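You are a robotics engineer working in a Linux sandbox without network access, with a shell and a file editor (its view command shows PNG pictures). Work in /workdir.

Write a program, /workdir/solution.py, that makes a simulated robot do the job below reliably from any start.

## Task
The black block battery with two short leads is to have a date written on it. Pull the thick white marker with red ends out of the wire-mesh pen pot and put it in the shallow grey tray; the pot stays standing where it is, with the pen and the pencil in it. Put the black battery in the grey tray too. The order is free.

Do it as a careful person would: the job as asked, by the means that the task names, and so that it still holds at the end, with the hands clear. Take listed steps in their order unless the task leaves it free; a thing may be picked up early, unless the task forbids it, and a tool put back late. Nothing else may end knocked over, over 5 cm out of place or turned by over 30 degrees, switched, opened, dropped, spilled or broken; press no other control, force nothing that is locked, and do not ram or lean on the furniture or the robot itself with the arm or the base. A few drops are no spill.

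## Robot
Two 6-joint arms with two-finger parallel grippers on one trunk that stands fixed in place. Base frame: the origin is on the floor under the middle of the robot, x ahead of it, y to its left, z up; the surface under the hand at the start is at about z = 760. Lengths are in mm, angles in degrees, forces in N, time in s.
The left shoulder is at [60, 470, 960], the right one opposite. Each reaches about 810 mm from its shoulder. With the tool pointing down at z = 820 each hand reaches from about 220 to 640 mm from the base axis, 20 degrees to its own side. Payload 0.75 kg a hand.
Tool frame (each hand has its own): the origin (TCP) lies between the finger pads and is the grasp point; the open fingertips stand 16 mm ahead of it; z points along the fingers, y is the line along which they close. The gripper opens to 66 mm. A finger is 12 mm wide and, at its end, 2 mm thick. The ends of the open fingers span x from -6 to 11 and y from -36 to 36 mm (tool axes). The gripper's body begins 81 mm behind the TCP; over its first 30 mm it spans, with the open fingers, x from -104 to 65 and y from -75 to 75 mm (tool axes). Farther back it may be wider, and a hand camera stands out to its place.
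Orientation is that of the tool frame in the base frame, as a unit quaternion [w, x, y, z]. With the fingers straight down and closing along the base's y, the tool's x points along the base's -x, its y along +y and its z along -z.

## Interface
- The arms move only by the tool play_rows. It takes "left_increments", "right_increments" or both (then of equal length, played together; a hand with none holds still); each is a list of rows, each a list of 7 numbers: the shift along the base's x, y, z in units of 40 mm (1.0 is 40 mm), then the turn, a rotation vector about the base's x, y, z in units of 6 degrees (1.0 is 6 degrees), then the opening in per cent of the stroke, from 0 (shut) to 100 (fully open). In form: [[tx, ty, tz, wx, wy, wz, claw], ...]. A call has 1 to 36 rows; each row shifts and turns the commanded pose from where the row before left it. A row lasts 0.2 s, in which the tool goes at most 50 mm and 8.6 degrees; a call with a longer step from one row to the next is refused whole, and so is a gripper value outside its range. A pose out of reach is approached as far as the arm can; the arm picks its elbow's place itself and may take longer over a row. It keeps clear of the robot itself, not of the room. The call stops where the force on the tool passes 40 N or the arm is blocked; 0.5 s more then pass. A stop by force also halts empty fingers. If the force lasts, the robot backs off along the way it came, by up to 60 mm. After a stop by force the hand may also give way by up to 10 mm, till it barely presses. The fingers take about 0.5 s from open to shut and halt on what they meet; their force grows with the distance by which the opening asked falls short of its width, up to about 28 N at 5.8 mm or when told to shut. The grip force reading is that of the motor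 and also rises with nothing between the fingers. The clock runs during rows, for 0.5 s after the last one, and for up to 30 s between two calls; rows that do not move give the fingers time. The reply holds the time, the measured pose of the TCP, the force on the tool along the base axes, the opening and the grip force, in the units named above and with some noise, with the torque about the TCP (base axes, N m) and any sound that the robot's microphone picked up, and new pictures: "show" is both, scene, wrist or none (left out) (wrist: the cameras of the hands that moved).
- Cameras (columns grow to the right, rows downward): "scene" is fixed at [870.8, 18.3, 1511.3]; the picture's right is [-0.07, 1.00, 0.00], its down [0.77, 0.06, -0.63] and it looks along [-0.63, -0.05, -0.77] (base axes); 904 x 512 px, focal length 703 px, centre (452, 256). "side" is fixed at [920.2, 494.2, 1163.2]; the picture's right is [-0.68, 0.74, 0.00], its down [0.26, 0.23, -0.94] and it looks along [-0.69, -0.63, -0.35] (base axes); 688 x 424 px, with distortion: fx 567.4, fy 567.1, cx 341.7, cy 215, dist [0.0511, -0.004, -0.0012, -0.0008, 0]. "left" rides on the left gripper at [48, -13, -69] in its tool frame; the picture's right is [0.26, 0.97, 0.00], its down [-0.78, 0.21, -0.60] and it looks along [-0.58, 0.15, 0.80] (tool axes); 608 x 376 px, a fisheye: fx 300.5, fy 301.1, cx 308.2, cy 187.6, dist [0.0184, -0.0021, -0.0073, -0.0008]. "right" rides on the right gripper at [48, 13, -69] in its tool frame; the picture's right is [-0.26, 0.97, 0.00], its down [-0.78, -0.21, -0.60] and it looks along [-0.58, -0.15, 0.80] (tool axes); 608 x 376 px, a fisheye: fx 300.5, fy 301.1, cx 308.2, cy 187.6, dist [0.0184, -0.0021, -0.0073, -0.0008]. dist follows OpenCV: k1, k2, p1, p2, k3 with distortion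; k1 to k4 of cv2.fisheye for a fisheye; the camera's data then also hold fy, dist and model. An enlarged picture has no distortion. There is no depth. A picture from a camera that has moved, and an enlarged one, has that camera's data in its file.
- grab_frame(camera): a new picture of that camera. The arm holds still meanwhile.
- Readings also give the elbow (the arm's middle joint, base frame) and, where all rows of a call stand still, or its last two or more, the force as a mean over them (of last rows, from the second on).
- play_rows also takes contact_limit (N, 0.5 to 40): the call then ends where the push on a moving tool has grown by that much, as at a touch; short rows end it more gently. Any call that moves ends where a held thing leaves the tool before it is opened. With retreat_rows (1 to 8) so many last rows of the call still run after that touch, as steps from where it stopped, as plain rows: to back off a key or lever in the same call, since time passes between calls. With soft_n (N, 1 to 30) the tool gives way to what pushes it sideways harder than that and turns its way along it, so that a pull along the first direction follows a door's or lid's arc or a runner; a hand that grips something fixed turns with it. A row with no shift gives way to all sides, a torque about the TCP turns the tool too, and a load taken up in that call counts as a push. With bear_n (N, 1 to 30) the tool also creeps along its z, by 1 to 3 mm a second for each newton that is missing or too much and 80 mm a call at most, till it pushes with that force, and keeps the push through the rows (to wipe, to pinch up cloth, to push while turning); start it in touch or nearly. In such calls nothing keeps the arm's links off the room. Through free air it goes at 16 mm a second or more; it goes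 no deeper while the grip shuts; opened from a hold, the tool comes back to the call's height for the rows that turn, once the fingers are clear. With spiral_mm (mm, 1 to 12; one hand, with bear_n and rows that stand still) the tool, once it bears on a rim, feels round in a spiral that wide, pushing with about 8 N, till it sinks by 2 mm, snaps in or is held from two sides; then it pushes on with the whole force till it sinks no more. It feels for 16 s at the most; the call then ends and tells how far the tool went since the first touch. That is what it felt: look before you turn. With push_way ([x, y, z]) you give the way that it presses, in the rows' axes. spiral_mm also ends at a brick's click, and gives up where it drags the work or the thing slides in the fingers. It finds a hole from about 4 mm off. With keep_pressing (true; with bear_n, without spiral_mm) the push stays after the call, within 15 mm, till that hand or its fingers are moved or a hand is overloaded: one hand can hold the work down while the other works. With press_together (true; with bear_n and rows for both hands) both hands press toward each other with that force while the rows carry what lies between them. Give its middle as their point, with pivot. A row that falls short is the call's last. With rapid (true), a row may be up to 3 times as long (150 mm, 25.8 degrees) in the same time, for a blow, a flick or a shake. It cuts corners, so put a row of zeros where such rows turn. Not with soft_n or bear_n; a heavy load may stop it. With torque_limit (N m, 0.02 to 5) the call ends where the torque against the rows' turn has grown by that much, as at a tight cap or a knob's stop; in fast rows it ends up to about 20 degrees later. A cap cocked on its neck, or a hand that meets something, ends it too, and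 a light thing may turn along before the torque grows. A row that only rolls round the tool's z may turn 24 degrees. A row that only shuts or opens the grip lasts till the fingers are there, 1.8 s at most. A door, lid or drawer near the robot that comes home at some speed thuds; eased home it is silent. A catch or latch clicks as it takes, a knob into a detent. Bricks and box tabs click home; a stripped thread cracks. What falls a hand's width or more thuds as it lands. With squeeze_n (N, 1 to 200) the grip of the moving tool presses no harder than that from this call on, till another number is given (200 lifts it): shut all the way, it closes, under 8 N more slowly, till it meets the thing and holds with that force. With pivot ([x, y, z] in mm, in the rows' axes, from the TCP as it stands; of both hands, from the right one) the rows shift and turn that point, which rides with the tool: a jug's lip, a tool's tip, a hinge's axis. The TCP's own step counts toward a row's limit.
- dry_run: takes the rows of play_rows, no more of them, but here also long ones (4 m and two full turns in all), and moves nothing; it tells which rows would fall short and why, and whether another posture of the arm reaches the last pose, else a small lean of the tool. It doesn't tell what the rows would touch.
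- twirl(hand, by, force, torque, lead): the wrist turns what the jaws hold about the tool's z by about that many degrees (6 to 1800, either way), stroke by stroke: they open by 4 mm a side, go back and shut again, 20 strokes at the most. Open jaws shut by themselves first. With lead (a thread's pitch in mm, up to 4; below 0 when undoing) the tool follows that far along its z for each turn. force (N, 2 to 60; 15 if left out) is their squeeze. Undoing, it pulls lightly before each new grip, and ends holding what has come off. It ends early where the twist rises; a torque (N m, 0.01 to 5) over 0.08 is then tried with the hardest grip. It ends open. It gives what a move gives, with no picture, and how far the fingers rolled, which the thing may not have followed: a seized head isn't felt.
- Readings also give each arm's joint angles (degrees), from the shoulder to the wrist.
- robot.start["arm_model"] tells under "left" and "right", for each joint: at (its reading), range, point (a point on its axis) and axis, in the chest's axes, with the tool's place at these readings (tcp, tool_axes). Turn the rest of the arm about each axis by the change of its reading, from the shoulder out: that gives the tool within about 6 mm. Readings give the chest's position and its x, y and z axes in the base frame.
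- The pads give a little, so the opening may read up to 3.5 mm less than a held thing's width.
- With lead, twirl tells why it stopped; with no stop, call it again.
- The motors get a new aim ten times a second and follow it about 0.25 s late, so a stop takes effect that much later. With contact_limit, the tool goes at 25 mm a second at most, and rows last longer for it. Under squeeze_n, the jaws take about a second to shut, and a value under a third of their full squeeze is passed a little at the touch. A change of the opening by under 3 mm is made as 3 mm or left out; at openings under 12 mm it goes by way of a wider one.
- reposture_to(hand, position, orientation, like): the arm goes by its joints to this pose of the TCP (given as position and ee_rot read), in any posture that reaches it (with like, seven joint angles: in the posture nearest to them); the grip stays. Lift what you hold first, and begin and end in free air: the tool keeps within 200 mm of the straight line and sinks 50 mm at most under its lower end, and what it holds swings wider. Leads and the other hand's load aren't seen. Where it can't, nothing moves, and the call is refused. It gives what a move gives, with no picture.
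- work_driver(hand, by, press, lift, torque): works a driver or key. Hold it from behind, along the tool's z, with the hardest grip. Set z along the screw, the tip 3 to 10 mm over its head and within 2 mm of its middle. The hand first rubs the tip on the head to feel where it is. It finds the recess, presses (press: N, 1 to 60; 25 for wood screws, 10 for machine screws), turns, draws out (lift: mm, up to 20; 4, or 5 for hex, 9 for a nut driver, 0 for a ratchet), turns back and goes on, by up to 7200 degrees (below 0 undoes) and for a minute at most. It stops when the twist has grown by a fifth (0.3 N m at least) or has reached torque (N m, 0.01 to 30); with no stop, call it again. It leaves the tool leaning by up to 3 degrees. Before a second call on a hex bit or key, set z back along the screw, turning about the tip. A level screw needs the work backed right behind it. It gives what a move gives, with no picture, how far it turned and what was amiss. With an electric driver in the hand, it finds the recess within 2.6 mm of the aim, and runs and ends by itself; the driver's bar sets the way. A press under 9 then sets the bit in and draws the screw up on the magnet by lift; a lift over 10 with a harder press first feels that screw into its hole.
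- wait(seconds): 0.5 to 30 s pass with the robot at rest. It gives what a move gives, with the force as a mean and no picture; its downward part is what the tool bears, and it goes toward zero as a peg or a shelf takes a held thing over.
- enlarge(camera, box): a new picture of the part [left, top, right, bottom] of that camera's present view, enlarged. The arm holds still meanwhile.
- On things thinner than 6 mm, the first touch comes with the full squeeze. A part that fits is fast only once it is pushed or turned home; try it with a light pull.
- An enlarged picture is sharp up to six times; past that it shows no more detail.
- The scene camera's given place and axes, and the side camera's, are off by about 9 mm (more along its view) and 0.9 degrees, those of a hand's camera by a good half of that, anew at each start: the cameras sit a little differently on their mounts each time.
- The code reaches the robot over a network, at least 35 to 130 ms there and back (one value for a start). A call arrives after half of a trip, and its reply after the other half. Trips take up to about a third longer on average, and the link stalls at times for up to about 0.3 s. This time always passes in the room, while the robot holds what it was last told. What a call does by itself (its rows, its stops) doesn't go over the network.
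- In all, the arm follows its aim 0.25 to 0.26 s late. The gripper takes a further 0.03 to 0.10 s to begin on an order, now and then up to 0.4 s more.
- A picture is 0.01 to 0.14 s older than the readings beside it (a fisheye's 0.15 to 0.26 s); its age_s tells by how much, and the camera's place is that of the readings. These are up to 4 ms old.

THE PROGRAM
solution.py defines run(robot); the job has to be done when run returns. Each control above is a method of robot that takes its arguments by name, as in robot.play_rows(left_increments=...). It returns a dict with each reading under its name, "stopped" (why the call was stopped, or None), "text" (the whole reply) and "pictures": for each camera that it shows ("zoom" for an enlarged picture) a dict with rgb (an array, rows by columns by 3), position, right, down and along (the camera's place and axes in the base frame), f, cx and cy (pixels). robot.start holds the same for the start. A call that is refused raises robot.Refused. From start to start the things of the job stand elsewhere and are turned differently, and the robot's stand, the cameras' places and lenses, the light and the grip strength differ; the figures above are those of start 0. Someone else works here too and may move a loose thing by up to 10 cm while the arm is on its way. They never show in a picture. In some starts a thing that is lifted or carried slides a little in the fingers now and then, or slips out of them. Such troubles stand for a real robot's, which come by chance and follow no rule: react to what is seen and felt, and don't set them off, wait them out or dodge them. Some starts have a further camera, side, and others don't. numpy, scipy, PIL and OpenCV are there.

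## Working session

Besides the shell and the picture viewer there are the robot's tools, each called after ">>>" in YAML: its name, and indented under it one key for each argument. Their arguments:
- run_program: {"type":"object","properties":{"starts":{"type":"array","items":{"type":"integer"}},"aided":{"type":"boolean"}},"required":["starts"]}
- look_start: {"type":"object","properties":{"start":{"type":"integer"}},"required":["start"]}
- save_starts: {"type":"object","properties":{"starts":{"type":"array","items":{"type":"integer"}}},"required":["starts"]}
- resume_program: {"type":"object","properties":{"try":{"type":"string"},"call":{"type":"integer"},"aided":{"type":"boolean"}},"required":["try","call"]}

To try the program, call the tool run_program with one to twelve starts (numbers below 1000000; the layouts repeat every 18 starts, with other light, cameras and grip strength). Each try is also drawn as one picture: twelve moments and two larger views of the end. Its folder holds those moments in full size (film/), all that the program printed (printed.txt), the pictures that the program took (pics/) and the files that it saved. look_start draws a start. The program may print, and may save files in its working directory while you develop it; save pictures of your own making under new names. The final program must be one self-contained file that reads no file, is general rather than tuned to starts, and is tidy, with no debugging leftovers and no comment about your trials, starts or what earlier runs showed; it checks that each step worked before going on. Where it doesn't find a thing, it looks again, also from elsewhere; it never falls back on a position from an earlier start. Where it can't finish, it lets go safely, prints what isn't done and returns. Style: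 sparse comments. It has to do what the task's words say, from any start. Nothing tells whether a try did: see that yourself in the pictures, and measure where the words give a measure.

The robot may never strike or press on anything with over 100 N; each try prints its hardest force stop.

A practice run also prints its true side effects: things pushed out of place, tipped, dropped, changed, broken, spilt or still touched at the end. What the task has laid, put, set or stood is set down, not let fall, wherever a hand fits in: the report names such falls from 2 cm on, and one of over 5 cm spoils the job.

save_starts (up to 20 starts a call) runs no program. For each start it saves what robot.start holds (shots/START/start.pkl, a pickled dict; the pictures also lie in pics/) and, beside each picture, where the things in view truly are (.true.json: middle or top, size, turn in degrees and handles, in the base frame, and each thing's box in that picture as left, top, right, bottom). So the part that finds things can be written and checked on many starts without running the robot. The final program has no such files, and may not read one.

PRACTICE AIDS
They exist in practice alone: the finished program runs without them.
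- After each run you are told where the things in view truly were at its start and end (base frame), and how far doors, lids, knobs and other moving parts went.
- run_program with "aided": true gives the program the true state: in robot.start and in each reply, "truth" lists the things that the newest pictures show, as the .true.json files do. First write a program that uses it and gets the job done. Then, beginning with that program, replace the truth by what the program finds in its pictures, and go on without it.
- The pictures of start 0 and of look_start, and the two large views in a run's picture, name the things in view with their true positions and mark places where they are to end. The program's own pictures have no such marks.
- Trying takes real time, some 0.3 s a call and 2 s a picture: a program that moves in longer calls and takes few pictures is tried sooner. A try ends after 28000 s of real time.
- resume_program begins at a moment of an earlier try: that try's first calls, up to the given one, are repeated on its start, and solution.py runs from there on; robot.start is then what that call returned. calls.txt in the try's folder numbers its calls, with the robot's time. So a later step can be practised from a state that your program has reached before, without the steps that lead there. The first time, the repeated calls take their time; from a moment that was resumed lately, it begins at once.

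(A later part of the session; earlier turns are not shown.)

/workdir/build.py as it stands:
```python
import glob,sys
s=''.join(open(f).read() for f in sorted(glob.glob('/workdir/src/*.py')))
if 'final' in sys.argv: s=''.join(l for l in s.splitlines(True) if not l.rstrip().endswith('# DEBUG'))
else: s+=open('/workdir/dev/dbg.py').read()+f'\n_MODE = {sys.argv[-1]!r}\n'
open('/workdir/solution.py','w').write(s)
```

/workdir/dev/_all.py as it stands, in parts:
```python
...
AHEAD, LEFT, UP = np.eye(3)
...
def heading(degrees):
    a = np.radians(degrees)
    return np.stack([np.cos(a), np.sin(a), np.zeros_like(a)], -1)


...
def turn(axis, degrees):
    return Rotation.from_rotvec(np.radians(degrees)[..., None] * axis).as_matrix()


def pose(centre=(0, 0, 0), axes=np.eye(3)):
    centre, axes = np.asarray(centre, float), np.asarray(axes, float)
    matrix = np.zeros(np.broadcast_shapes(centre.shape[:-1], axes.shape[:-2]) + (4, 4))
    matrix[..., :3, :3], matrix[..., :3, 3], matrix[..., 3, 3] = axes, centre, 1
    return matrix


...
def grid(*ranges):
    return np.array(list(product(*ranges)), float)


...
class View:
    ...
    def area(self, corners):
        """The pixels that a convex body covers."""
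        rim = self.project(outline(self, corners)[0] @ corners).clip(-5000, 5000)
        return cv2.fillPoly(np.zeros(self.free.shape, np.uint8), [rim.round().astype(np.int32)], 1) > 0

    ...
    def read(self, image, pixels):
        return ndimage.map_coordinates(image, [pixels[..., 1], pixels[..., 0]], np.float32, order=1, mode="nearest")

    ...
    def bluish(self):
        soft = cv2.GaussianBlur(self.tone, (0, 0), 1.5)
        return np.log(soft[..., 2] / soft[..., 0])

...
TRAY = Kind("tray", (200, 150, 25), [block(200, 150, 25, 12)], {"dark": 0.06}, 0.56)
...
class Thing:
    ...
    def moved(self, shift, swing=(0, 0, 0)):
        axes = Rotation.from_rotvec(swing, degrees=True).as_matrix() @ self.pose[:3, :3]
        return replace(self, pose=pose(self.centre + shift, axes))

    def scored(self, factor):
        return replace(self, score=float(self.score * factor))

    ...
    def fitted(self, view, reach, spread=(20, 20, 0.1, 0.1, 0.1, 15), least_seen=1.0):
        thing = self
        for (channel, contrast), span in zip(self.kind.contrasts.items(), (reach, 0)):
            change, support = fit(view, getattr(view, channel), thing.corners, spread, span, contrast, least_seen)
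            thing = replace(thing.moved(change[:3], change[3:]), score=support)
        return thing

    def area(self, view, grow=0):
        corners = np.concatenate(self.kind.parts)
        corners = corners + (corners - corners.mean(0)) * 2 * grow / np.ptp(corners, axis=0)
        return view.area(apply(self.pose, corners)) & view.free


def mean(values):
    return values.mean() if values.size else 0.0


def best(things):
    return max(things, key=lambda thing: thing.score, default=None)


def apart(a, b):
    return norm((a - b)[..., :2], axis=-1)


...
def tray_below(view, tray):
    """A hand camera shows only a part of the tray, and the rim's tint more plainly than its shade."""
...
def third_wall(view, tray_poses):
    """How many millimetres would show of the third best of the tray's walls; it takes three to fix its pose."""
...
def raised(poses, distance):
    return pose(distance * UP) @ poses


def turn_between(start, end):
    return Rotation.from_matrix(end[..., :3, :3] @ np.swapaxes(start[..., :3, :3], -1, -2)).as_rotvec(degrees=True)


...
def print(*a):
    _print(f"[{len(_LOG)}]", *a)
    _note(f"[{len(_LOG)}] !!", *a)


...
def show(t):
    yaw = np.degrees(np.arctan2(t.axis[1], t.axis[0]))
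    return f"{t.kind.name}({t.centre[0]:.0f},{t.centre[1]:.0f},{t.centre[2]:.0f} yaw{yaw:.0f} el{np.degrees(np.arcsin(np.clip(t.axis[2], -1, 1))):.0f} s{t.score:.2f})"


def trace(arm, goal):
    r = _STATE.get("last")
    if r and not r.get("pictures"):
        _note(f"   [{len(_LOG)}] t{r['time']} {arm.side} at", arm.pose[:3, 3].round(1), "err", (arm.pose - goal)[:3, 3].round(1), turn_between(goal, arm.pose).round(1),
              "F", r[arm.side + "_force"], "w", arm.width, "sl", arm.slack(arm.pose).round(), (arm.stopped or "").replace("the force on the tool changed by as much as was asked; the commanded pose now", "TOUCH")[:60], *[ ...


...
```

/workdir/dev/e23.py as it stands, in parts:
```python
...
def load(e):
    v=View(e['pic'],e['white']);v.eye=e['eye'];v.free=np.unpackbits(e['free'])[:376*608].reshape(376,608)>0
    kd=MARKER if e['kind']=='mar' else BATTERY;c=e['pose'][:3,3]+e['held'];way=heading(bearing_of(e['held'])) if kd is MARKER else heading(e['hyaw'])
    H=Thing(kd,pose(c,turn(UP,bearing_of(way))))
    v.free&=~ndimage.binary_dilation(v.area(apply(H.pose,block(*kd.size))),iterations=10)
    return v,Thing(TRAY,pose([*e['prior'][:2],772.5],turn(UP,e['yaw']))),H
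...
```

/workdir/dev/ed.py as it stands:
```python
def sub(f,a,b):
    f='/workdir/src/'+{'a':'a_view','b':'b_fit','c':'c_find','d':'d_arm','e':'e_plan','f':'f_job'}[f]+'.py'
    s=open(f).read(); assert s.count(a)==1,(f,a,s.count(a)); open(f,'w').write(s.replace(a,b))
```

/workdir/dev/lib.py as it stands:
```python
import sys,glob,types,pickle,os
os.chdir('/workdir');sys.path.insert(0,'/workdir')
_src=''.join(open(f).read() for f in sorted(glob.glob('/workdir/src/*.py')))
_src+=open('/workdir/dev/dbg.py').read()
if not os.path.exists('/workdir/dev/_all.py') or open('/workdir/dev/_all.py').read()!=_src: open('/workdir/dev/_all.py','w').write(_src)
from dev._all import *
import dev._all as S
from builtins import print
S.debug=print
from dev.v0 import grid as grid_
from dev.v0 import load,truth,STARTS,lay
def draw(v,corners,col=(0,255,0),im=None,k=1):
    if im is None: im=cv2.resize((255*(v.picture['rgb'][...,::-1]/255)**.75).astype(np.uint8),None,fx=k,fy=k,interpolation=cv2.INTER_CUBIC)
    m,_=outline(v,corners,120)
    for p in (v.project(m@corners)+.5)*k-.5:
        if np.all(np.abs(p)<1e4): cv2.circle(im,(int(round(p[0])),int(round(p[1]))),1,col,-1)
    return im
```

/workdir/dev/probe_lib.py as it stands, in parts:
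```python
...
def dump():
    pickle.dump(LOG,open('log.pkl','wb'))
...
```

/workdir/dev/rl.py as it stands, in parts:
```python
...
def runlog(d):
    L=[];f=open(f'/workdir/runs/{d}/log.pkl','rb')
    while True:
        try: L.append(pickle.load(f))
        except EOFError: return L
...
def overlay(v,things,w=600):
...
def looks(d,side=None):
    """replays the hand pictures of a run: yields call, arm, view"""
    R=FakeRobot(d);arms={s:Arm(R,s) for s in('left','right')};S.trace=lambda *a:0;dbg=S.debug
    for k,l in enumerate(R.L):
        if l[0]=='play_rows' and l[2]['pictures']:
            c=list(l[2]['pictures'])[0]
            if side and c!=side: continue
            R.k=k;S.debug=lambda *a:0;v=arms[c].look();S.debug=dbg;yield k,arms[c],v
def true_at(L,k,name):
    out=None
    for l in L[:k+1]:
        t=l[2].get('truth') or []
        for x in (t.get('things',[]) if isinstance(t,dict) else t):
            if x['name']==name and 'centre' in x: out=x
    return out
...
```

```bash
cd /workdir && cat dev/e21.py dev/e22.py dev/e23.py | head -90; ls -la dev/*.pkl
```

```text
from rl import *
import re
num=lambda s:np.array(re.findall(r'-?\d+\.?\d*',s),float)
ims=[]
for a in sys.argv[1:]:
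    d,k=a.split(':');k=int(k)
    l=[l for l in open(f'/workdir/runs/{d}/trace.txt') if l.startswith(f'[{k}] tray tray')][0];t=num(re.search(r'tray\(([^)]*)\)',l)[1])
    for kk,arm,v in looks(d):
        if kk==k: break
    T=Thing(TRAY,pose([t[0],t[1],772.5],turn(UP,t[3])))
    im=overlay(v,[T],500);cv2.putText(im,a,(5,20),0,.6,(0,255,0),2);ims.append(im)
while len(ims)%3: ims.append(ims[0]*0)
cv2.imwrite('v/sh.png',np.vstack([np.hstack(ims[i:i+3]) for i in range(0,len(ims),3)]))
# data set of the looks over the tray -> dev/trays.pkl
from rl import *
import glob,re
num=lambda s:np.array(re.findall(r'-?\d+\.?\d*',s),float)
D=[]
for b in sys.argv[1:]:
  for p in sorted(glob.glob(f'/workdir/runs/{b}*')):
    d=p.split('/')[-1]
    try: L=runlog(d)
    except Exception: continue
    T=open(p+'/trace.txt').read().splitlines();tray=None;todo={};at=None
    for i,l in enumerate(T):
        m=re.match(r'\s+\[(\d+)\] t[\d.]+ (\w+) at \[([^\]]*)\]',l)
        if m: rise=num(m[3])[2]-L[int(m[1])][2][m[2]+'_position'][2]
        if re.match(r'\[\d+\] tray tray',l):
            tray=num(re.search(r'tray\(([^)]*)\)',l)[1]);kl=int(num(l)[0]);dd=num(l.split(')')[1]);r0=rise
        if re.match(r'\[\d+\] goal',l): g=num(l)
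        if re.match(r'\[\d+\] above',l) and tray is not None:
            k=int(num(l)[0]);ks=[j for j in range(k,len(L)) if L[j][0]=='grab_frame']
            if k-kl>12 or not ks or '!!' in T[i+1]+T[min(i+2,len(T)-1)]: continue
            side=[x for x in L[k][1] if x.endswith('increments')][0].split('_')[0];w=L[k][2][side+'_gripper_width']
            if w<10: continue
            name='marker pen' if w<18 else 'torch battery';tcp=np.array(L[k][2][side+'_position']);tcp0=np.array(L[kl][2][side+'_position'])
            rel=lambda j:np.array(true_at(L,j,name)['centre'])-true_at(L,j,'parts tray')['centre']
            todo[kl]=dict(id=d[:3]+'_'+d[9:],k=kl,kind=name[:3],rise=r0,prior=tray[:3]-dd[:3],yaw=tray[3]-dd[5],old=tray[:3],s=tray[5],held=g[4:7]-g[1:4],tcp0=tcp0,tcp=tcp,look=rel(kl),end=rel(ks[0]),tyaw=true_at(L,kl,'parts tray')['yaw'],hyaw=true_at(L,kl,name)['yaw'],ttrue=true_at(L,kl,'parts tray')['centre'])
    for k,arm,v in looks(d):
        if k in todo:
            e=todo[k];v.eye=v.eye+e['rise']*UP;e.update(pic=v.picture,white=v.white,eye=v.eye,free=np.packbits(v.free),pose=raised(arm.pose,e['rise']),side=arm.side);D.append(e)
pickle.dump(D,open('/workdir/dev/trays.pkl','wb'));print(len(D))
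from rl import *
D=pickle.load(open('/workdir/dev/trays.pkl','rb'))
def load(e):
    v=View(e['pic'],e['white']);v.eye=e['eye'];v.free=np.unpackbits(e['free'])[:376*608].reshape(376,608)>0
    kd=MARKER if e['kind']=='mar' else BATTERY;c=e['pose'][:3,3]+e['held'];way=heading(bearing_of(e['held'])) if kd is MARKER else heading(e['hyaw'])
    H=Thing(kd,pose(c,turn(UP,bearing_of(way))))
    v.free&=~ndimage.binary_dilation(v.area(apply(H.pose,block(*kd.size))),iterations=10)
    return v,Thing(TRAY,pose([*e['prior'][:2],772.5],turn(UP,e['yaw']))),H
def walls(v,T):
    a=grid(np.linspace(-95,95,20),(-75,75),[12]);b=grid((-100,100),np.linspace(-70,70,15),[12])
    return [10*v.shows(v.project(apply(T.pose,x)),6).sum() for x in (a,b)]
def errs(e,T,H,tilt):
    c=H.centre;n=T.pose[:3,2] if tilt else UP
    land=c-n*((c-T.centre)@n)+(e['tcp']-e['tcp0'])*(1,1,0)
    r=(land-T.centre)@T.pose[:3,:3];y=e['yaw']+(e['tyaw']-e['yaw']+90)%180-90
    return (e['end']@turn(UP,y)-r)[:2]
if __name__=='__main__':
  for name,spread in (('now',(12,12,5,3,3,4)),('z12',(15,15,12,3,3,4)),('z12t5',(15,15,12,5,5,4)),('z12t1',(15,15,12,1,1,4))):
    R=[]
    for e in D:
        v,T,H=load(e)
        s=best(judged_tray(v,T.moved(sh),15,spread=spread,least_seen=0.25).scored(1-norm(sh)/110) for sh in grid((0,-20,20),(0,-20,20),[0]))
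        R.append([*errs(e,s,H,0),*errs(e,s,H,1),s.score,*walls(v,s),e['kind']=='mar',*errs(e,T,H,0)])
    R=np.array(R);good=(R[:,5:7].min(1)>=60)&(R[:,4]>.45);np.save(f'/workdir/dev/R_{name}.npy',R)
    f=lambda x:np.percentile(np.abs(x).max(1),[50,80,95,100]).round()
    print(name,'n',good.sum(),'of',len(R),'| 2-way: flat',f(R[good,:2]),'tilt',f(R[good,2:4]),'| rest: flat',f(R[~good,:2]),'| prior',f(R[:,8:10]),'| markers 2-way',int(R[good,7].sum()),'of',int(R[:,7].sum()))
-rw-r--r-- 1 agent agent   134832 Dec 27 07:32 dev/e1.pkl
-rw-r--r-- 1 agent agent 47072290 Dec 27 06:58 dev/e7_0.pkl
-rw-r--r-- 1 agent agent 41450945 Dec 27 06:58 dev/e7_1.pkl
-rw-r--r-- 1 agent agent 98845200 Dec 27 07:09 dev/pots.pkl
-rw-r--r-- 1 agent agent 55828465 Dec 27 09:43 dev/trays.pkl
```

```bash
cd /workdir && cat > dev/e34.py <<'EOF'
# data set of tray looks in the present trace format -> dev/trays2.pkl
from rl import *
num=lambda s:np.array(re.findall(r'-?\d+\.?\d*',s),float)
D=[]
for b in sys.argv[1:]:
  for p in sorted(glob.glob(f'/workdir/runs/{b}*')):
    d=p.split('/')[-1]
    try: L=runlog(d);T=open(p+'/trace.txt').read().splitlines()
    except Exception: continue
    todo={}
    for i,l in enumerate(T):
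        m=re.match(r'\s+\[(\d+)\] t[\d.]+ (\w+) at \[([^\]]*)\]',l)
        if m: side=m[2];rise=num(m[3])[2]-L[int(m[1])][2][side+'_position'][2]
        if re.match(r'\[\d+\] tray tray',l):
            tray=num(re.search(r'tray\(([^)]*)\)',l)[1]);k=int(num(l)[0]);dd=num(l.split(')')[1])
            g=[num(x) for x in T[i:] if re.match(r'\[\d+\] goal',x)]
            if not g: continue
            g=g[0];name='marker pen' if L[k][2][side+'_gripper_width']<18 else 'torch battery'
            h,t=true_at(L,k,name),true_at(L,k,'parts tray')
            todo[k]=dict(id=d[:3]+'_'+d[9:],k=k,kind=name[:3],rise=rise,prior=tray[:3]-dd[:3],yaw=tray[3]-dd[5],old=tray[:3],s=tray[5],held=g[4:7]-g[1:4],look=np.array(h['centre'])-t['centre'],tyaw=t['yaw'],hyaw=h['yaw'])
    for k,arm,v in looks(d):
        if k in todo:
            e=todo[k];v.eye=v.eye+e['rise']*UP;e.update(pic=v.picture,white=v.white,eye=v.eye,free=np.packbits(v.free),pose=raised(arm.pose,e['rise']),side=arm.side);D.append(e)
pickle.dump(D,open('/workdir/dev/trays2.pkl','wb'));print(len(D))
EOF
cat > dev/e35.py <<'EOF'
from e23 import *
D2=pickle.load(open('/workdir/dev/trays2.pkl','rb'))
def truth(e,T,H):
    y=e['yaw']+(e['tyaw']-e['yaw']+90)%180-90
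    return Thing(TRAY,pose(H.centre-e['look'],turn(UP,y)))
if __name__=='__main__':
  ims=[]
  for a in sys.argv[1:]:
    i,k=a.split(':');e=[e for e in D2+D if e['id']==i and e['k']==int(k)][0]
    v,T,H=load(e);s=tray_below(v,T);X=truth(e,T,H)
    x=replace(X,kind=replace(TRAY,contrasts={"bluish": 0.06})).fitted(v,15,spread=(20,20,12,5,5,5),least_seen=.12)
    print(a,'chosen',show(s),'true',show(X),'fit from true',show(x),'prior',show(T))
    im=overlay(v,[s,x],608);cv2.putText(im,f'{a} {s.score:.2f} {x.score:.2f}',(5,360),0,.6,(0,255,0),2);ims.append(im)
    ims.append(np.repeat(np.uint8(np.clip(v.bluish*800+80,0,255))[...,None],3,2))
  cv2.imwrite('v/sh.png',np.hstack([np.vstack(ims[i:i+2]) for i in range(0,len(ims),2)]))
EOF
export OMP_NUM_THREADS=1; python dev/e34.py 033 034 036 038 && python dev/e35.py 038_151986:51 038_151986:60 038_151986:62
```

```text
71
038_151986:51 chosen tray(414,260,773 yaw90 el-2 s0.68) true tray(417,209,780 yaw88 el0 s0.00) fit from true tray(416,203,775 yaw91 el-1 s0.51) prior tray(413,210,772 yaw88 el0 s0.00)
038_151986:60 chosen tray(414,264,773 yaw91 el-1 s0.80) true tray(415,211,775 yaw88 el0 s0.00) fit from true tray(415,208,774 yaw91 el-1 s0.51) prior tray(414,262,772 yaw89 el0 s0.00)
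038_151986:62 chosen tray(417,284,772 yaw91 el-2 s0.44) true tray(416,210,775 yaw88 el0 s0.00) fit from true tray(419,201,775 yaw91 el-1 s0.50) prior tray(416,266,772 yaw89 el0 s0.00)
```

View /workdir/v/sh.png

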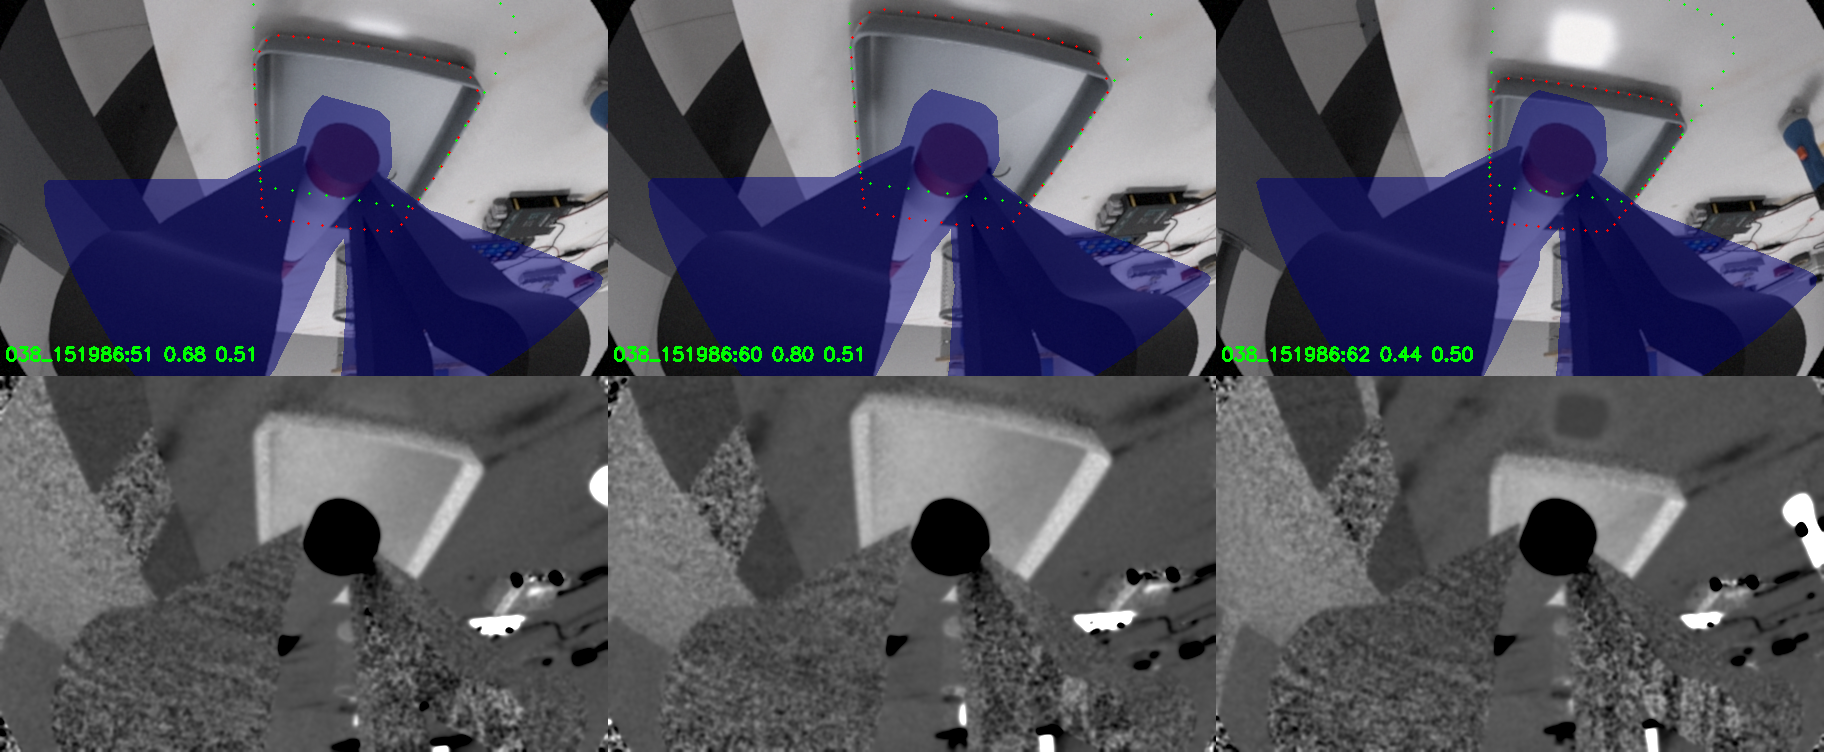

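```bash
cd /workdir && cat > dev/e36.py <<'EOF'
from e35 import *
from multiprocessing import Pool
ALL=[e for e in D if norm(e['end'][:2])<100]+D2
def variant(v,T,kd,pw,con):
    v.mix=v.bluish+kd*v.dark
    rim=replace(T,kind=replace(TRAY,contrasts={"mix":con}));how={"spread":(20,20,12,5,5,5),"least_seen":0.12}
    fits=[rim.moved(sh).fitted(v,15,**how) for sh in grid(*[range(-50,51,25)]*2,[0])]
    fill=lambda s:mean(((v.bluish>0.04)|(v.level<0.25))[s.area(v,-3)])
    out=[]
    for p in pw:
        s=best(s.scored((1-apart(s.centre,T.centre)/200)*fill(s)**p) for s in fits);s=s.fitted(v,3,**how)
        out.append((s,fill(s)))
    return out
VAR=[(0,.06),(0,.04),(.15,.06),(.3,.06),(.3,.08)];PW=(0,3)
def one(a):
    i,pert=a;e=ALL[i];v,T,H=load(e);X=truth(e,T,H);T=T.moved(pert*heading(np.float64(i*137.5)));rows=[]
    for kd,con in VAR:
        for s,f in variant(v,T,kd,PW,con):
            err=((inv(s.pose)@H.pose)[:2,3]-(inv(X.pose)@H.pose)[:2,3])
            rows.append([*err,s.score,f,third_wall(v,s.pose),third_wall(v,X.pose),norm(turn_between(T.pose,s.pose)),*((inv(T.pose)@H.pose)[:2,3]-(inv(X.pose)@H.pose)[:2,3])])
    return rows
if __name__=='__main__':
    with Pool(2) as P: R=np.array(P.map(one,[(i,p) for p in (0,25) for i in range(len(ALL))]))
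    np.save('/workdir/dev/R36.npy',R)
    f=lambda x:np.percentile(np.abs(x).max(1),[50,80,95,100]).round()
    print(len(ALL))
    for j,name in enumerate([(a,p) for a in VAR for p in PW]):
        r=R[:,j];ok=(r[:,2]>.6)&(r[:,6]<13);w=r[:,4]>35
        print(name,'3 walls ok',(ok&w).sum(),'of',(r[:,5]>35).sum(),f(r[ok&w,:2]),'| 2 walls ok',(ok&~w).sum(),f(r[ok&~w,:2]),'worse than prior by 15:',(ok&(norm(r[:,:2],axis=1)>norm(r[:,7:9],axis=1)+15)).sum(),'| refused',(~ok).sum(),'score p5,p20',np.percentile(r[:,2],[5,20]).round(2),'fill p1,p5',np.percentile(r[:,3],[1,5]).round(2))
EOF
export OMP_NUM_THREADS=1; time timeout 570 python dev/e36.py
```

```text
144
((0, 0.06), 0) 3 walls ok 109 of 130 [ 8. 11. 14. 30.] | 2 walls ok 157 [10. 20. 40. 69.] worse than prior by 15: 5 | refused 22 score p5,p20 [0.54 0.75] fill p1,p5 [0.08 0.68]
((0, 0.06), 3) 3 walls ok 110 of 130 [ 8. 11. 14. 15.] | 2 walls ok 153 [ 9. 18. 33. 51.] worse than prior by 15: 1 | refused 25 score p5,p20 [0.51 0.75] fill p1,p5 [0.09 0.77]
((0, 0.04), 0) 3 walls ok 126 of 130 [ 8. 11. 15. 16.] | 2 walls ok 160 [10. 19. 36. 57.] worse than prior by 15: 1 | refused 2 score p5,p20 [0.73 0.92] fill p1,p5 [0.09 0.71]
((0, 0.04), 3) 3 walls ok 127 of 130 [ 9. 11. 15. 16.] | 2 walls ok 158 [ 9. 18. 36. 57.] worse than prior by 15: 2 | refused 3 score p5,p20 [0.7  0.91] fill p1,p5 [0.09 0.81]
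((0.15, 0.06), 0) 3 walls ok 119 of 130 [ 9. 11. 14. 18.] | 2 walls ok 160 [11. 21. 43. 57.] worse than prior by 15: 6 | refused 9 score p5,p20 [0.69 0.89] fill p1,p5 [0.09 0.68]
((0.15, 0.06), 3) 3 walls ok 120 of 130 [ 9. 11. 14. 18.] | 2 walls ok 155 [10. 19. 38. 52.] worse than prior by 15: 3 | refused 13 score p5,p20 [0.63 0.89] fill p1,p5 [0.09 0.82]
((0.3, 0.06), 0) 3 walls ok 117 of 130 [ 8. 12. 15. 17.] | 2 walls ok 160 [11. 19. 44. 71.] worse than prior by 15: 7 | refused 11 score p5,p20 [0.71 0.91] fill p1,p5 [0.08 0.75]
((0.3, 0.06), 3) 3 walls ok 122 of 130 [ 8. 12. 15. 17.] | 2 walls ok 154 [10. 18. 35. 51.] worse than prior by 15: 5 | refused 12 score p5,p20 [0.63 0.91] fill p1,p5 [0.09 0.82]
((0.3, 0.08), 0) 3 walls ok 113 of 130 [ 8. 11. 15. 18.] | 2 walls ok 162 [11. 20. 42. 71.] worse than prior by 15: 6 | refused 13 score p5,p20 [0.62 0.86] fill p1,p5 [0.09 0.68]
((0.3, 0.08), 3) 3 walls ok 115 of 130 [ 8. 11. 15. 18.] | 2 walls ok 157 [10. 18. 33. 87.] worse than prior by 15: 4 | refused 16 score p5,p20 [0.59 0.86] fill p1,p5 [0.09 0.81]
real	3m49.536s
user	7m31.334s
sys	0m0.457s
```

```bash
cd /workdir && cat > dev/t_.py <<'EOF'
from e36 import *
R=np.load('/workdir/dev/R36.npy');n=len(ALL);r=R[:,3]
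for i in range(n):
    if r[i,3]<.75: e=ALL[i];v,T,H=load(e);X=truth(e,T,H);print(e['id'],e['k'],e['kind'],r[i,:7].round(2),'tray tint',np.percentile(v.bluish[X.area(v,-5)],[20,50,90]).round(2),'bright',np.percentile(v.bluish[(v.level>.7)&v.free],[10,50]).round(2))
print('---')
for i in range(2*n):
    if r[i,2]<=.6 or r[i,6]>=13 or norm(r[i,:2])>norm(r[i,7:9])+10: e=ALL[i%n];print(e['id'],e['k'],e['kind'],i//n,r[i].round(2).tolist())
EOF
OMP_NUM_THREADS=1 python dev/t_.py
```

```text
032_915366 47 tor [13.36 -4.52  1.    0.68  0.    0.    3.6 ] tray tint [0.03 0.05 0.07] bright [-0.04 -0.01]
032_915366 79 mar [19.81 -4.63  0.92  0.22  0.    0.    2.77] tray tint [0.   0.02 0.03] bright [-0.06 -0.04]
033_915366 46 tor [  6.91 -12.42   1.     0.47  11.     0.     4.01] tray tint [0.02 0.04 0.06] bright [-0.05 -0.03]
033_915366 49 tor [11.52 -6.21  0.64  0.66 66.   49.5   5.51] tray tint [0.03 0.05 0.06] bright [-0.06 -0.04]
033_915366 89 mar [ 9.95 -3.46  0.91  0.09  0.    0.    3.26] tray tint [-0.01 -0.    0.01] bright [-0.08 -0.06]
033_915366 92 mar [-40.36  -3.15   0.75   0.02   0.    77.     3.6 ] tray tint [-0.01 -0.    0.01] bright [-0.08 -0.06]
---
021_231 166 tor 0 [-15.66, -87.76, 0.6, 1.0, 0.0, 0.0, 3.42, -14.07, -12.88]
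022_242 98 mar 0 [25.73, -6.82, 1.0, 1.0, 0.0, 0.0, 4.73, 6.99, 13.45]
033_242 115 mar 0 [31.27, -5.44, 0.94, 1.0, 0.0, 0.0, 4.1, 10.14, 19.05]
033_915366 92 mar 0 [-40.36, -3.15, 0.75, 0.02, 0.0, 77.0, 3.6, 9.2, 13.43]
020_225 46 tor 1 [-10.21, 13.8, 0.89, 0.97, 55.0, 55.0, 3.07, -3.29, 2.69]
033_915366 92 mar 1 [-40.36, -3.15, 0.75, 0.02, 0.0, 77.0, 3.6, -15.78, 12.47]
034_9 97 mar 1 [30.45, 3.18, 0.52, 0.98, 0.0, 0.0, 2.63, 8.1, 11.13]
038_151986 53 mar 1 [-13.65, -4.37, 0.31, 0.74, 77.0, 55.0, 2.65, -68.47, 15.57]
```

```bash
cd /workdir && cat > dev/e37.py <<'EOF'
from e36 import *
def variant(v,T,con):
    rim=replace(T,kind=replace(TRAY,contrasts={"bluish":con}));how={"spread":(20,20,12,5,5,5),"least_seen":0.12}
    fits=[rim.moved(sh).fitted(v,15,**how) for sh in grid(*[range(-50,51,25)]*2,[0])]
    light=v.level>0.55;untinted=light&(v.bluish<np.percentile(v.bluish[light],20)+0.04)
    fill=lambda s:1-mean(untinted[s.area(v,-3)]);F=[fill(s) for s in fits]
    out=[]
    for p,d in PW:
        s=best(s.scored((1-apart(s.centre,T.centre)/d)*f**p) for s,f in zip(fits,F));s=s.fitted(v,3,**how)
        out.append((s,fill(s)))
    return out
VAR=[.03,.04];PW=((0,200),(3,200),(3,130),(6,200))
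def one(a):
    i,pert=a;e=ALL[i];v,T,H=load(e);X=truth(e,T,H);T=T.moved(pert*heading(np.float64(i*137.5+pert)));rows=[]
    for con in VAR:
        for s,f in variant(v,T,con):
            err=((inv(s.pose)@H.pose)[:2,3]-(inv(X.pose)@H.pose)[:2,3])
            rows.append([*err,s.score,f,third_wall(v,s.pose),third_wall(v,X.pose),norm(turn_between(T.pose,s.pose)),*((inv(T.pose)@H.pose)[:2,3]-(inv(X.pose)@H.pose)[:2,3])])
    return rows
if __name__=='__main__':
    with Pool(2) as P: R=np.array(P.map(one,[(i,p) for p in (0,20,35) for i in range(len(ALL))]))
    np.save('/workdir/dev/R37.npy',R)
    f=lambda x:np.percentile(np.abs(x).max(1),[50,80,95,100]).round()
    for j,name in enumerate([(a,p) for a in VAR for p in PW]):
        r=R[:,j];ok=(r[:,2]>.6)&(r[:,6]<13);w=r[:,4]>35
        print(name,'3w',(ok&w).sum(),'of',(r[:,5]>35).sum(),f(r[ok&w,:2]),'| 2w',(ok&~w).sum(),f(r[ok&~w,:2]),'worse:',(ok&(norm(r[:,:2],axis=1)>norm(r[:,7:9],axis=1)+15)).sum(),'| refused',(~ok).sum(),'score',np.percentile(r[:,2],[5,20]).round(2),'fill',np.percentile(r[:,3],[0,1,5]).round(2))
EOF
export OMP_NUM_THREADS=1; time timeout 570 python dev/e37.py
```

```text
(0.03, (0, 200)) 3w 188 of 195 [ 9. 12. 15. 24.] | 2w 242 [11. 21. 37. 68.] worse: 0 | refused 2 score [0.78 0.94] fill [0.36 0.85 0.98]
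(0.03, (3, 200)) 3w 197 of 195 [ 8. 11. 15. 24.] | 2w 233 [10. 20. 34. 56.] worse: 0 | refused 2 score [0.78 0.94] fill [0.63 0.87 0.99]
(0.03, (3, 130)) 3w 191 of 195 [ 8. 11. 15. 24.] | 2w 239 [10. 21. 39. 68.] worse: 0 | refused 2 score [0.78 0.93] fill [0.63 0.86 0.99]
(0.03, (6, 200)) 3w 197 of 195 [ 8. 11. 15. 16.] | 2w 233 [10. 20. 35. 87.] worse: 2 | refused 2 score [0.78 0.94] fill [0.63 0.89 1.  ]
(0.04, (0, 200)) 3w 185 of 195 [ 9. 12. 15. 24.] | 2w 243 [11. 22. 36. 67.] worse: 2 | refused 4 score [0.73 0.92] fill [0.36 0.85 0.98]
(0.04, (3, 200)) 3w 191 of 195 [ 9. 11. 15. 24.] | 2w 237 [10. 21. 33. 58.] worse: 0 | refused 4 score [0.71 0.92] fill [0.63 0.87 0.99]
(0.04, (3, 130)) 3w 186 of 195 [ 9. 12. 15. 24.] | 2w 242 [11. 22. 36. 67.] worse: 1 | refused 4 score [0.72 0.91] fill [0.63 0.86 0.99]
(0.04, (6, 200)) 3w 194 of 195 [ 8. 11. 15. 16.] | 2w 233 [10. 20. 33. 87.] worse: 1 | refused 5 score [0.69 0.92] fill [0.63 0.89 1.  ]
real	2m39.007s
user	5m10.505s
sys	0m0.820s
```

```bash
cd /workdir && cat > dev/e_.py <<'EOF'
from ed import sub
sub('c','''    rim = replace(tray, kind=replace(TRAY, contrasts={"bluish": 0.06}))
''','''    rim = replace(tray, kind=replace(TRAY, contrasts={"bluish": 0.03}))
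    light = view.level >= 0.55 * np.percentile(view.level, 95)
    table = light & (view.bluish < np.percentile(view.bluish[light], 20) + 0.04)
''')
sub('c','''    seen = best(seen.scored(1 - apart(seen.centre, tray.centre) / 200) for seen in fits)
''','''    seen = best(seen.scored((1 - apart(seen.centre, tray.centre) / 200) * (1 - mean(table[seen.area(view, -3)])) ** 3)
                for seen in fits)
''')
EOF
cd dev && python e_.py && cd .. && python build.py && cat > dev/e38.py <<'EOF'
from e36 import *
def one(a):
    i,pert=a;e=ALL[i];v,T,H=load(e);X=truth(e,T,H);T=T.moved(pert*heading(np.float64(i*137.5+pert)));s=tray_below(v,T)
    err=((inv(s.pose)@H.pose)[:2,3]-(inv(X.pose)@H.pose)[:2,3])
    return [*err,s.score,0,third_wall(v,s.pose),third_wall(v,X.pose),norm(turn_between(T.pose,s.pose)),*((inv(T.pose)@H.pose)[:2,3]-(inv(X.pose)@H.pose)[:2,3])]
if __name__=='__main__':
    A=[(i,p) for p in (0,15,30,45) for i in range(len(ALL))]
    with Pool(2) as P: r=np.array(P.map(one,A))
    f=lambda x:np.percentile(np.abs(x).max(1),[50,80,95,100]).round()
    ok=(r[:,2]>.6)&(r[:,6]<13);w=r[:,4]>35;bad=ok&(norm(r[:,:2],axis=1)>norm(r[:,7:9],axis=1)+12)
    print('3w',(ok&w).sum(),'of',(r[:,5]>35).sum(),f(r[ok&w,:2]),'| 2w',(ok&~w).sum(),f(r[ok&~w,:2]),'worse:',bad.sum(),'| refused',(~ok).sum())
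    for j in np.where(bad|~ok|w&(np.abs(r[:,:2]).max(1)>18))[0]: e=ALL[A[j][0]];print(e['id'],e['k'],e['kind'],A[j][1],r[j].round(1).tolist())
EOF
export OMP_NUM_THREADS=1; time timeout 570 python dev/e38.py
```

```text
3w 261 of 260 [ 8. 11. 15. 26.] | 2w 312 [10. 21. 37. 78.] worse: 4 | refused 3
022_251 22 tor 15 [-11.5, 15.0, 1.0, 0.0, 49.5, 33.0, 2.0, -0.4, 0.0]
034_9 97 mar 15 [23.0, 1.3, 0.8, 0.0, 0.0, 0.0, 2.3, -2.3, 7.0]
038_151986 53 mar 15 [-13.4, -5.1, 0.3, 0.0, 77.0, 55.0, 2.6, -65.8, 4.7]
022_246 94 tor 30 [-6.1, 26.2, 0.7, 0.0, 55.0, 11.0, 2.3, 15.1, 12.2]
033_251 20 tor 30 [-39.6, 12.1, 1.0, 0.0, 0.0, 33.0, 3.0, -18.6, 12.3]
038_151986 53 mar 30 [-35.8, -5.0, 0.3, 0.0, 99.0, 55.0, 3.0, -81.5, 8.0]
022_250 82 mar 45 [25.3, 2.2, 0.8, 0.0, 49.5, 57.8, 5.0, 57.5, 31.8]
034_38 21 tor 45 [78.2, 14.0, 1.0, 0.0, 0.0, 55.0, 5.2, 51.5, 6.4]
038_151986 53 mar 45 [-53.6, -5.3, 0.3, 0.0, 110.0, 55.0, 2.8, -98.7, 3.5]
real	1m37.381s
user	3m9.847s
sys	0m1.300s
```

>>> resume_program:
  try: "035_start151986"
  call: 63
  aided: true

```text
start 151986: the program ran to its end; ended at 267 s after 70 calls; force stops 0; side effects: none; picture: runs/039_start151986/film.png
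truly, at the start (base frame, mm): marker pen middle [472.0, 16.0, 831.0], turned 17.0 degrees; parts tray top [411.0, 194.0, 764.0], turned -92.0 degrees; torch battery middle [477.0, -130.0, 770.0], turned -4.0 degrees; torch tail cap middle [620.0, 320.0, 844.0], turned -90.0 degrees; pen middle [469.0, -28.0, 835.0], turned 92.0 degrees; parts tray middle [411.0, 194.0, 772.0], turned -92.0 degrees; pocket torch switch middle [605.0, 320.0, 802.0], slid to -0.0 (shut 0.0, open 6.0); pencil middle [498.0, -16.0, 849.0], turned 151.0 degrees; pen pot middle [470.0, 0.0, 809.0], turned -90.0 degrees; pocket torch middle [620.0, 320.0, 798.0], turned -90.0 degrees; treble knob middle [599.0, 152.0, 771.0], turned to 50.0 degrees (shut -135.0, open 135.0); bass knob middle [604.0, 133.0, 771.0], turned to -0.0 degrees (shut -135.0, open 135.0); volume knob middle [608.0, 114.0, 771.0], turned to 70.0 degrees (shut 0.0, open 270.0); amplifier middle [657.0, 145.0, 770.0], turned 102.0 degrees; amplifier power plug middle [713.0, 181.0, 770.0], turned 102.0 degrees; cell tester middle [660.0, 455.0, 776.0], turned -90.0 degrees
truly, at the end (base frame, mm): marker pen middle [391.0, 201.0, 774.0], turned -100.0 degrees; parts tray top [412.0, 208.0, 764.0], turned -91.0 degrees; torch battery middle [435.0, 189.0, 774.0], turned 2.0 degrees; sponge middle [420.0, 700.0, 776.0]; block battery middle [555.0, -479.0, 768.0], turned 82.0 degrees; rechargeable cell middle [605.0, 592.0, 771.0], turned -91.0 degrees; red probe middle [612.0, -516.0, 765.0], turned 90.0 degrees; cell tester sliding contact middle [640.0, 495.0, 790.0], slid to 0.0 (shut 0.0, open 12.0); torch tail cap middle [620.0, 320.0, 844.0], turned -90.0 degrees; pocket torch switch middle [605.0, 320.0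, 802.0], slid to -0.0 (shut 0.0, open 6.0); red probe lead middle [607.0, -698.0, 766.0]; parts tray middle [412.0, 208.0, 772.0], turned -91.0 degrees; stylus middle [570.0, -301.0, 764.0], turned 75.0 degrees; cell tray middle [635.0, 625.0, 767.0], turned -90.0 degrees; black probe middle [662.0, -516.0, 766.0], turned 90.0 degrees
truly, parts that move: pocket torch switch slides from 0 (shut) to 6 (open) mm: -0 at the start, -0 to -0 on the way, -0 at the end; treble knob turns from -135 (shut) to 135 (open) degrees: 50 at the start, 50 to 50 on the way, 50 at the end; bass knob turns from -135 (shut) to 135 (open) degrees: -0 at the start, -0 to -0 on the way, -0 at the end; volume knob turns from 0 (shut) to 270 (open) degrees: 70 at the start, 70 to 70 on the way, 70 at the end; cell tester sliding contact slides from 0 (shut) to 12 (open) mm: 0 at the start, 0 to 0 on the way, 0 at the end; red clip jaw turns from 0 (shut) to 14 (open) degrees: -0 at the start, -0 to -0 on the way, -0 at the end
[70] Both lie in the tray.
```

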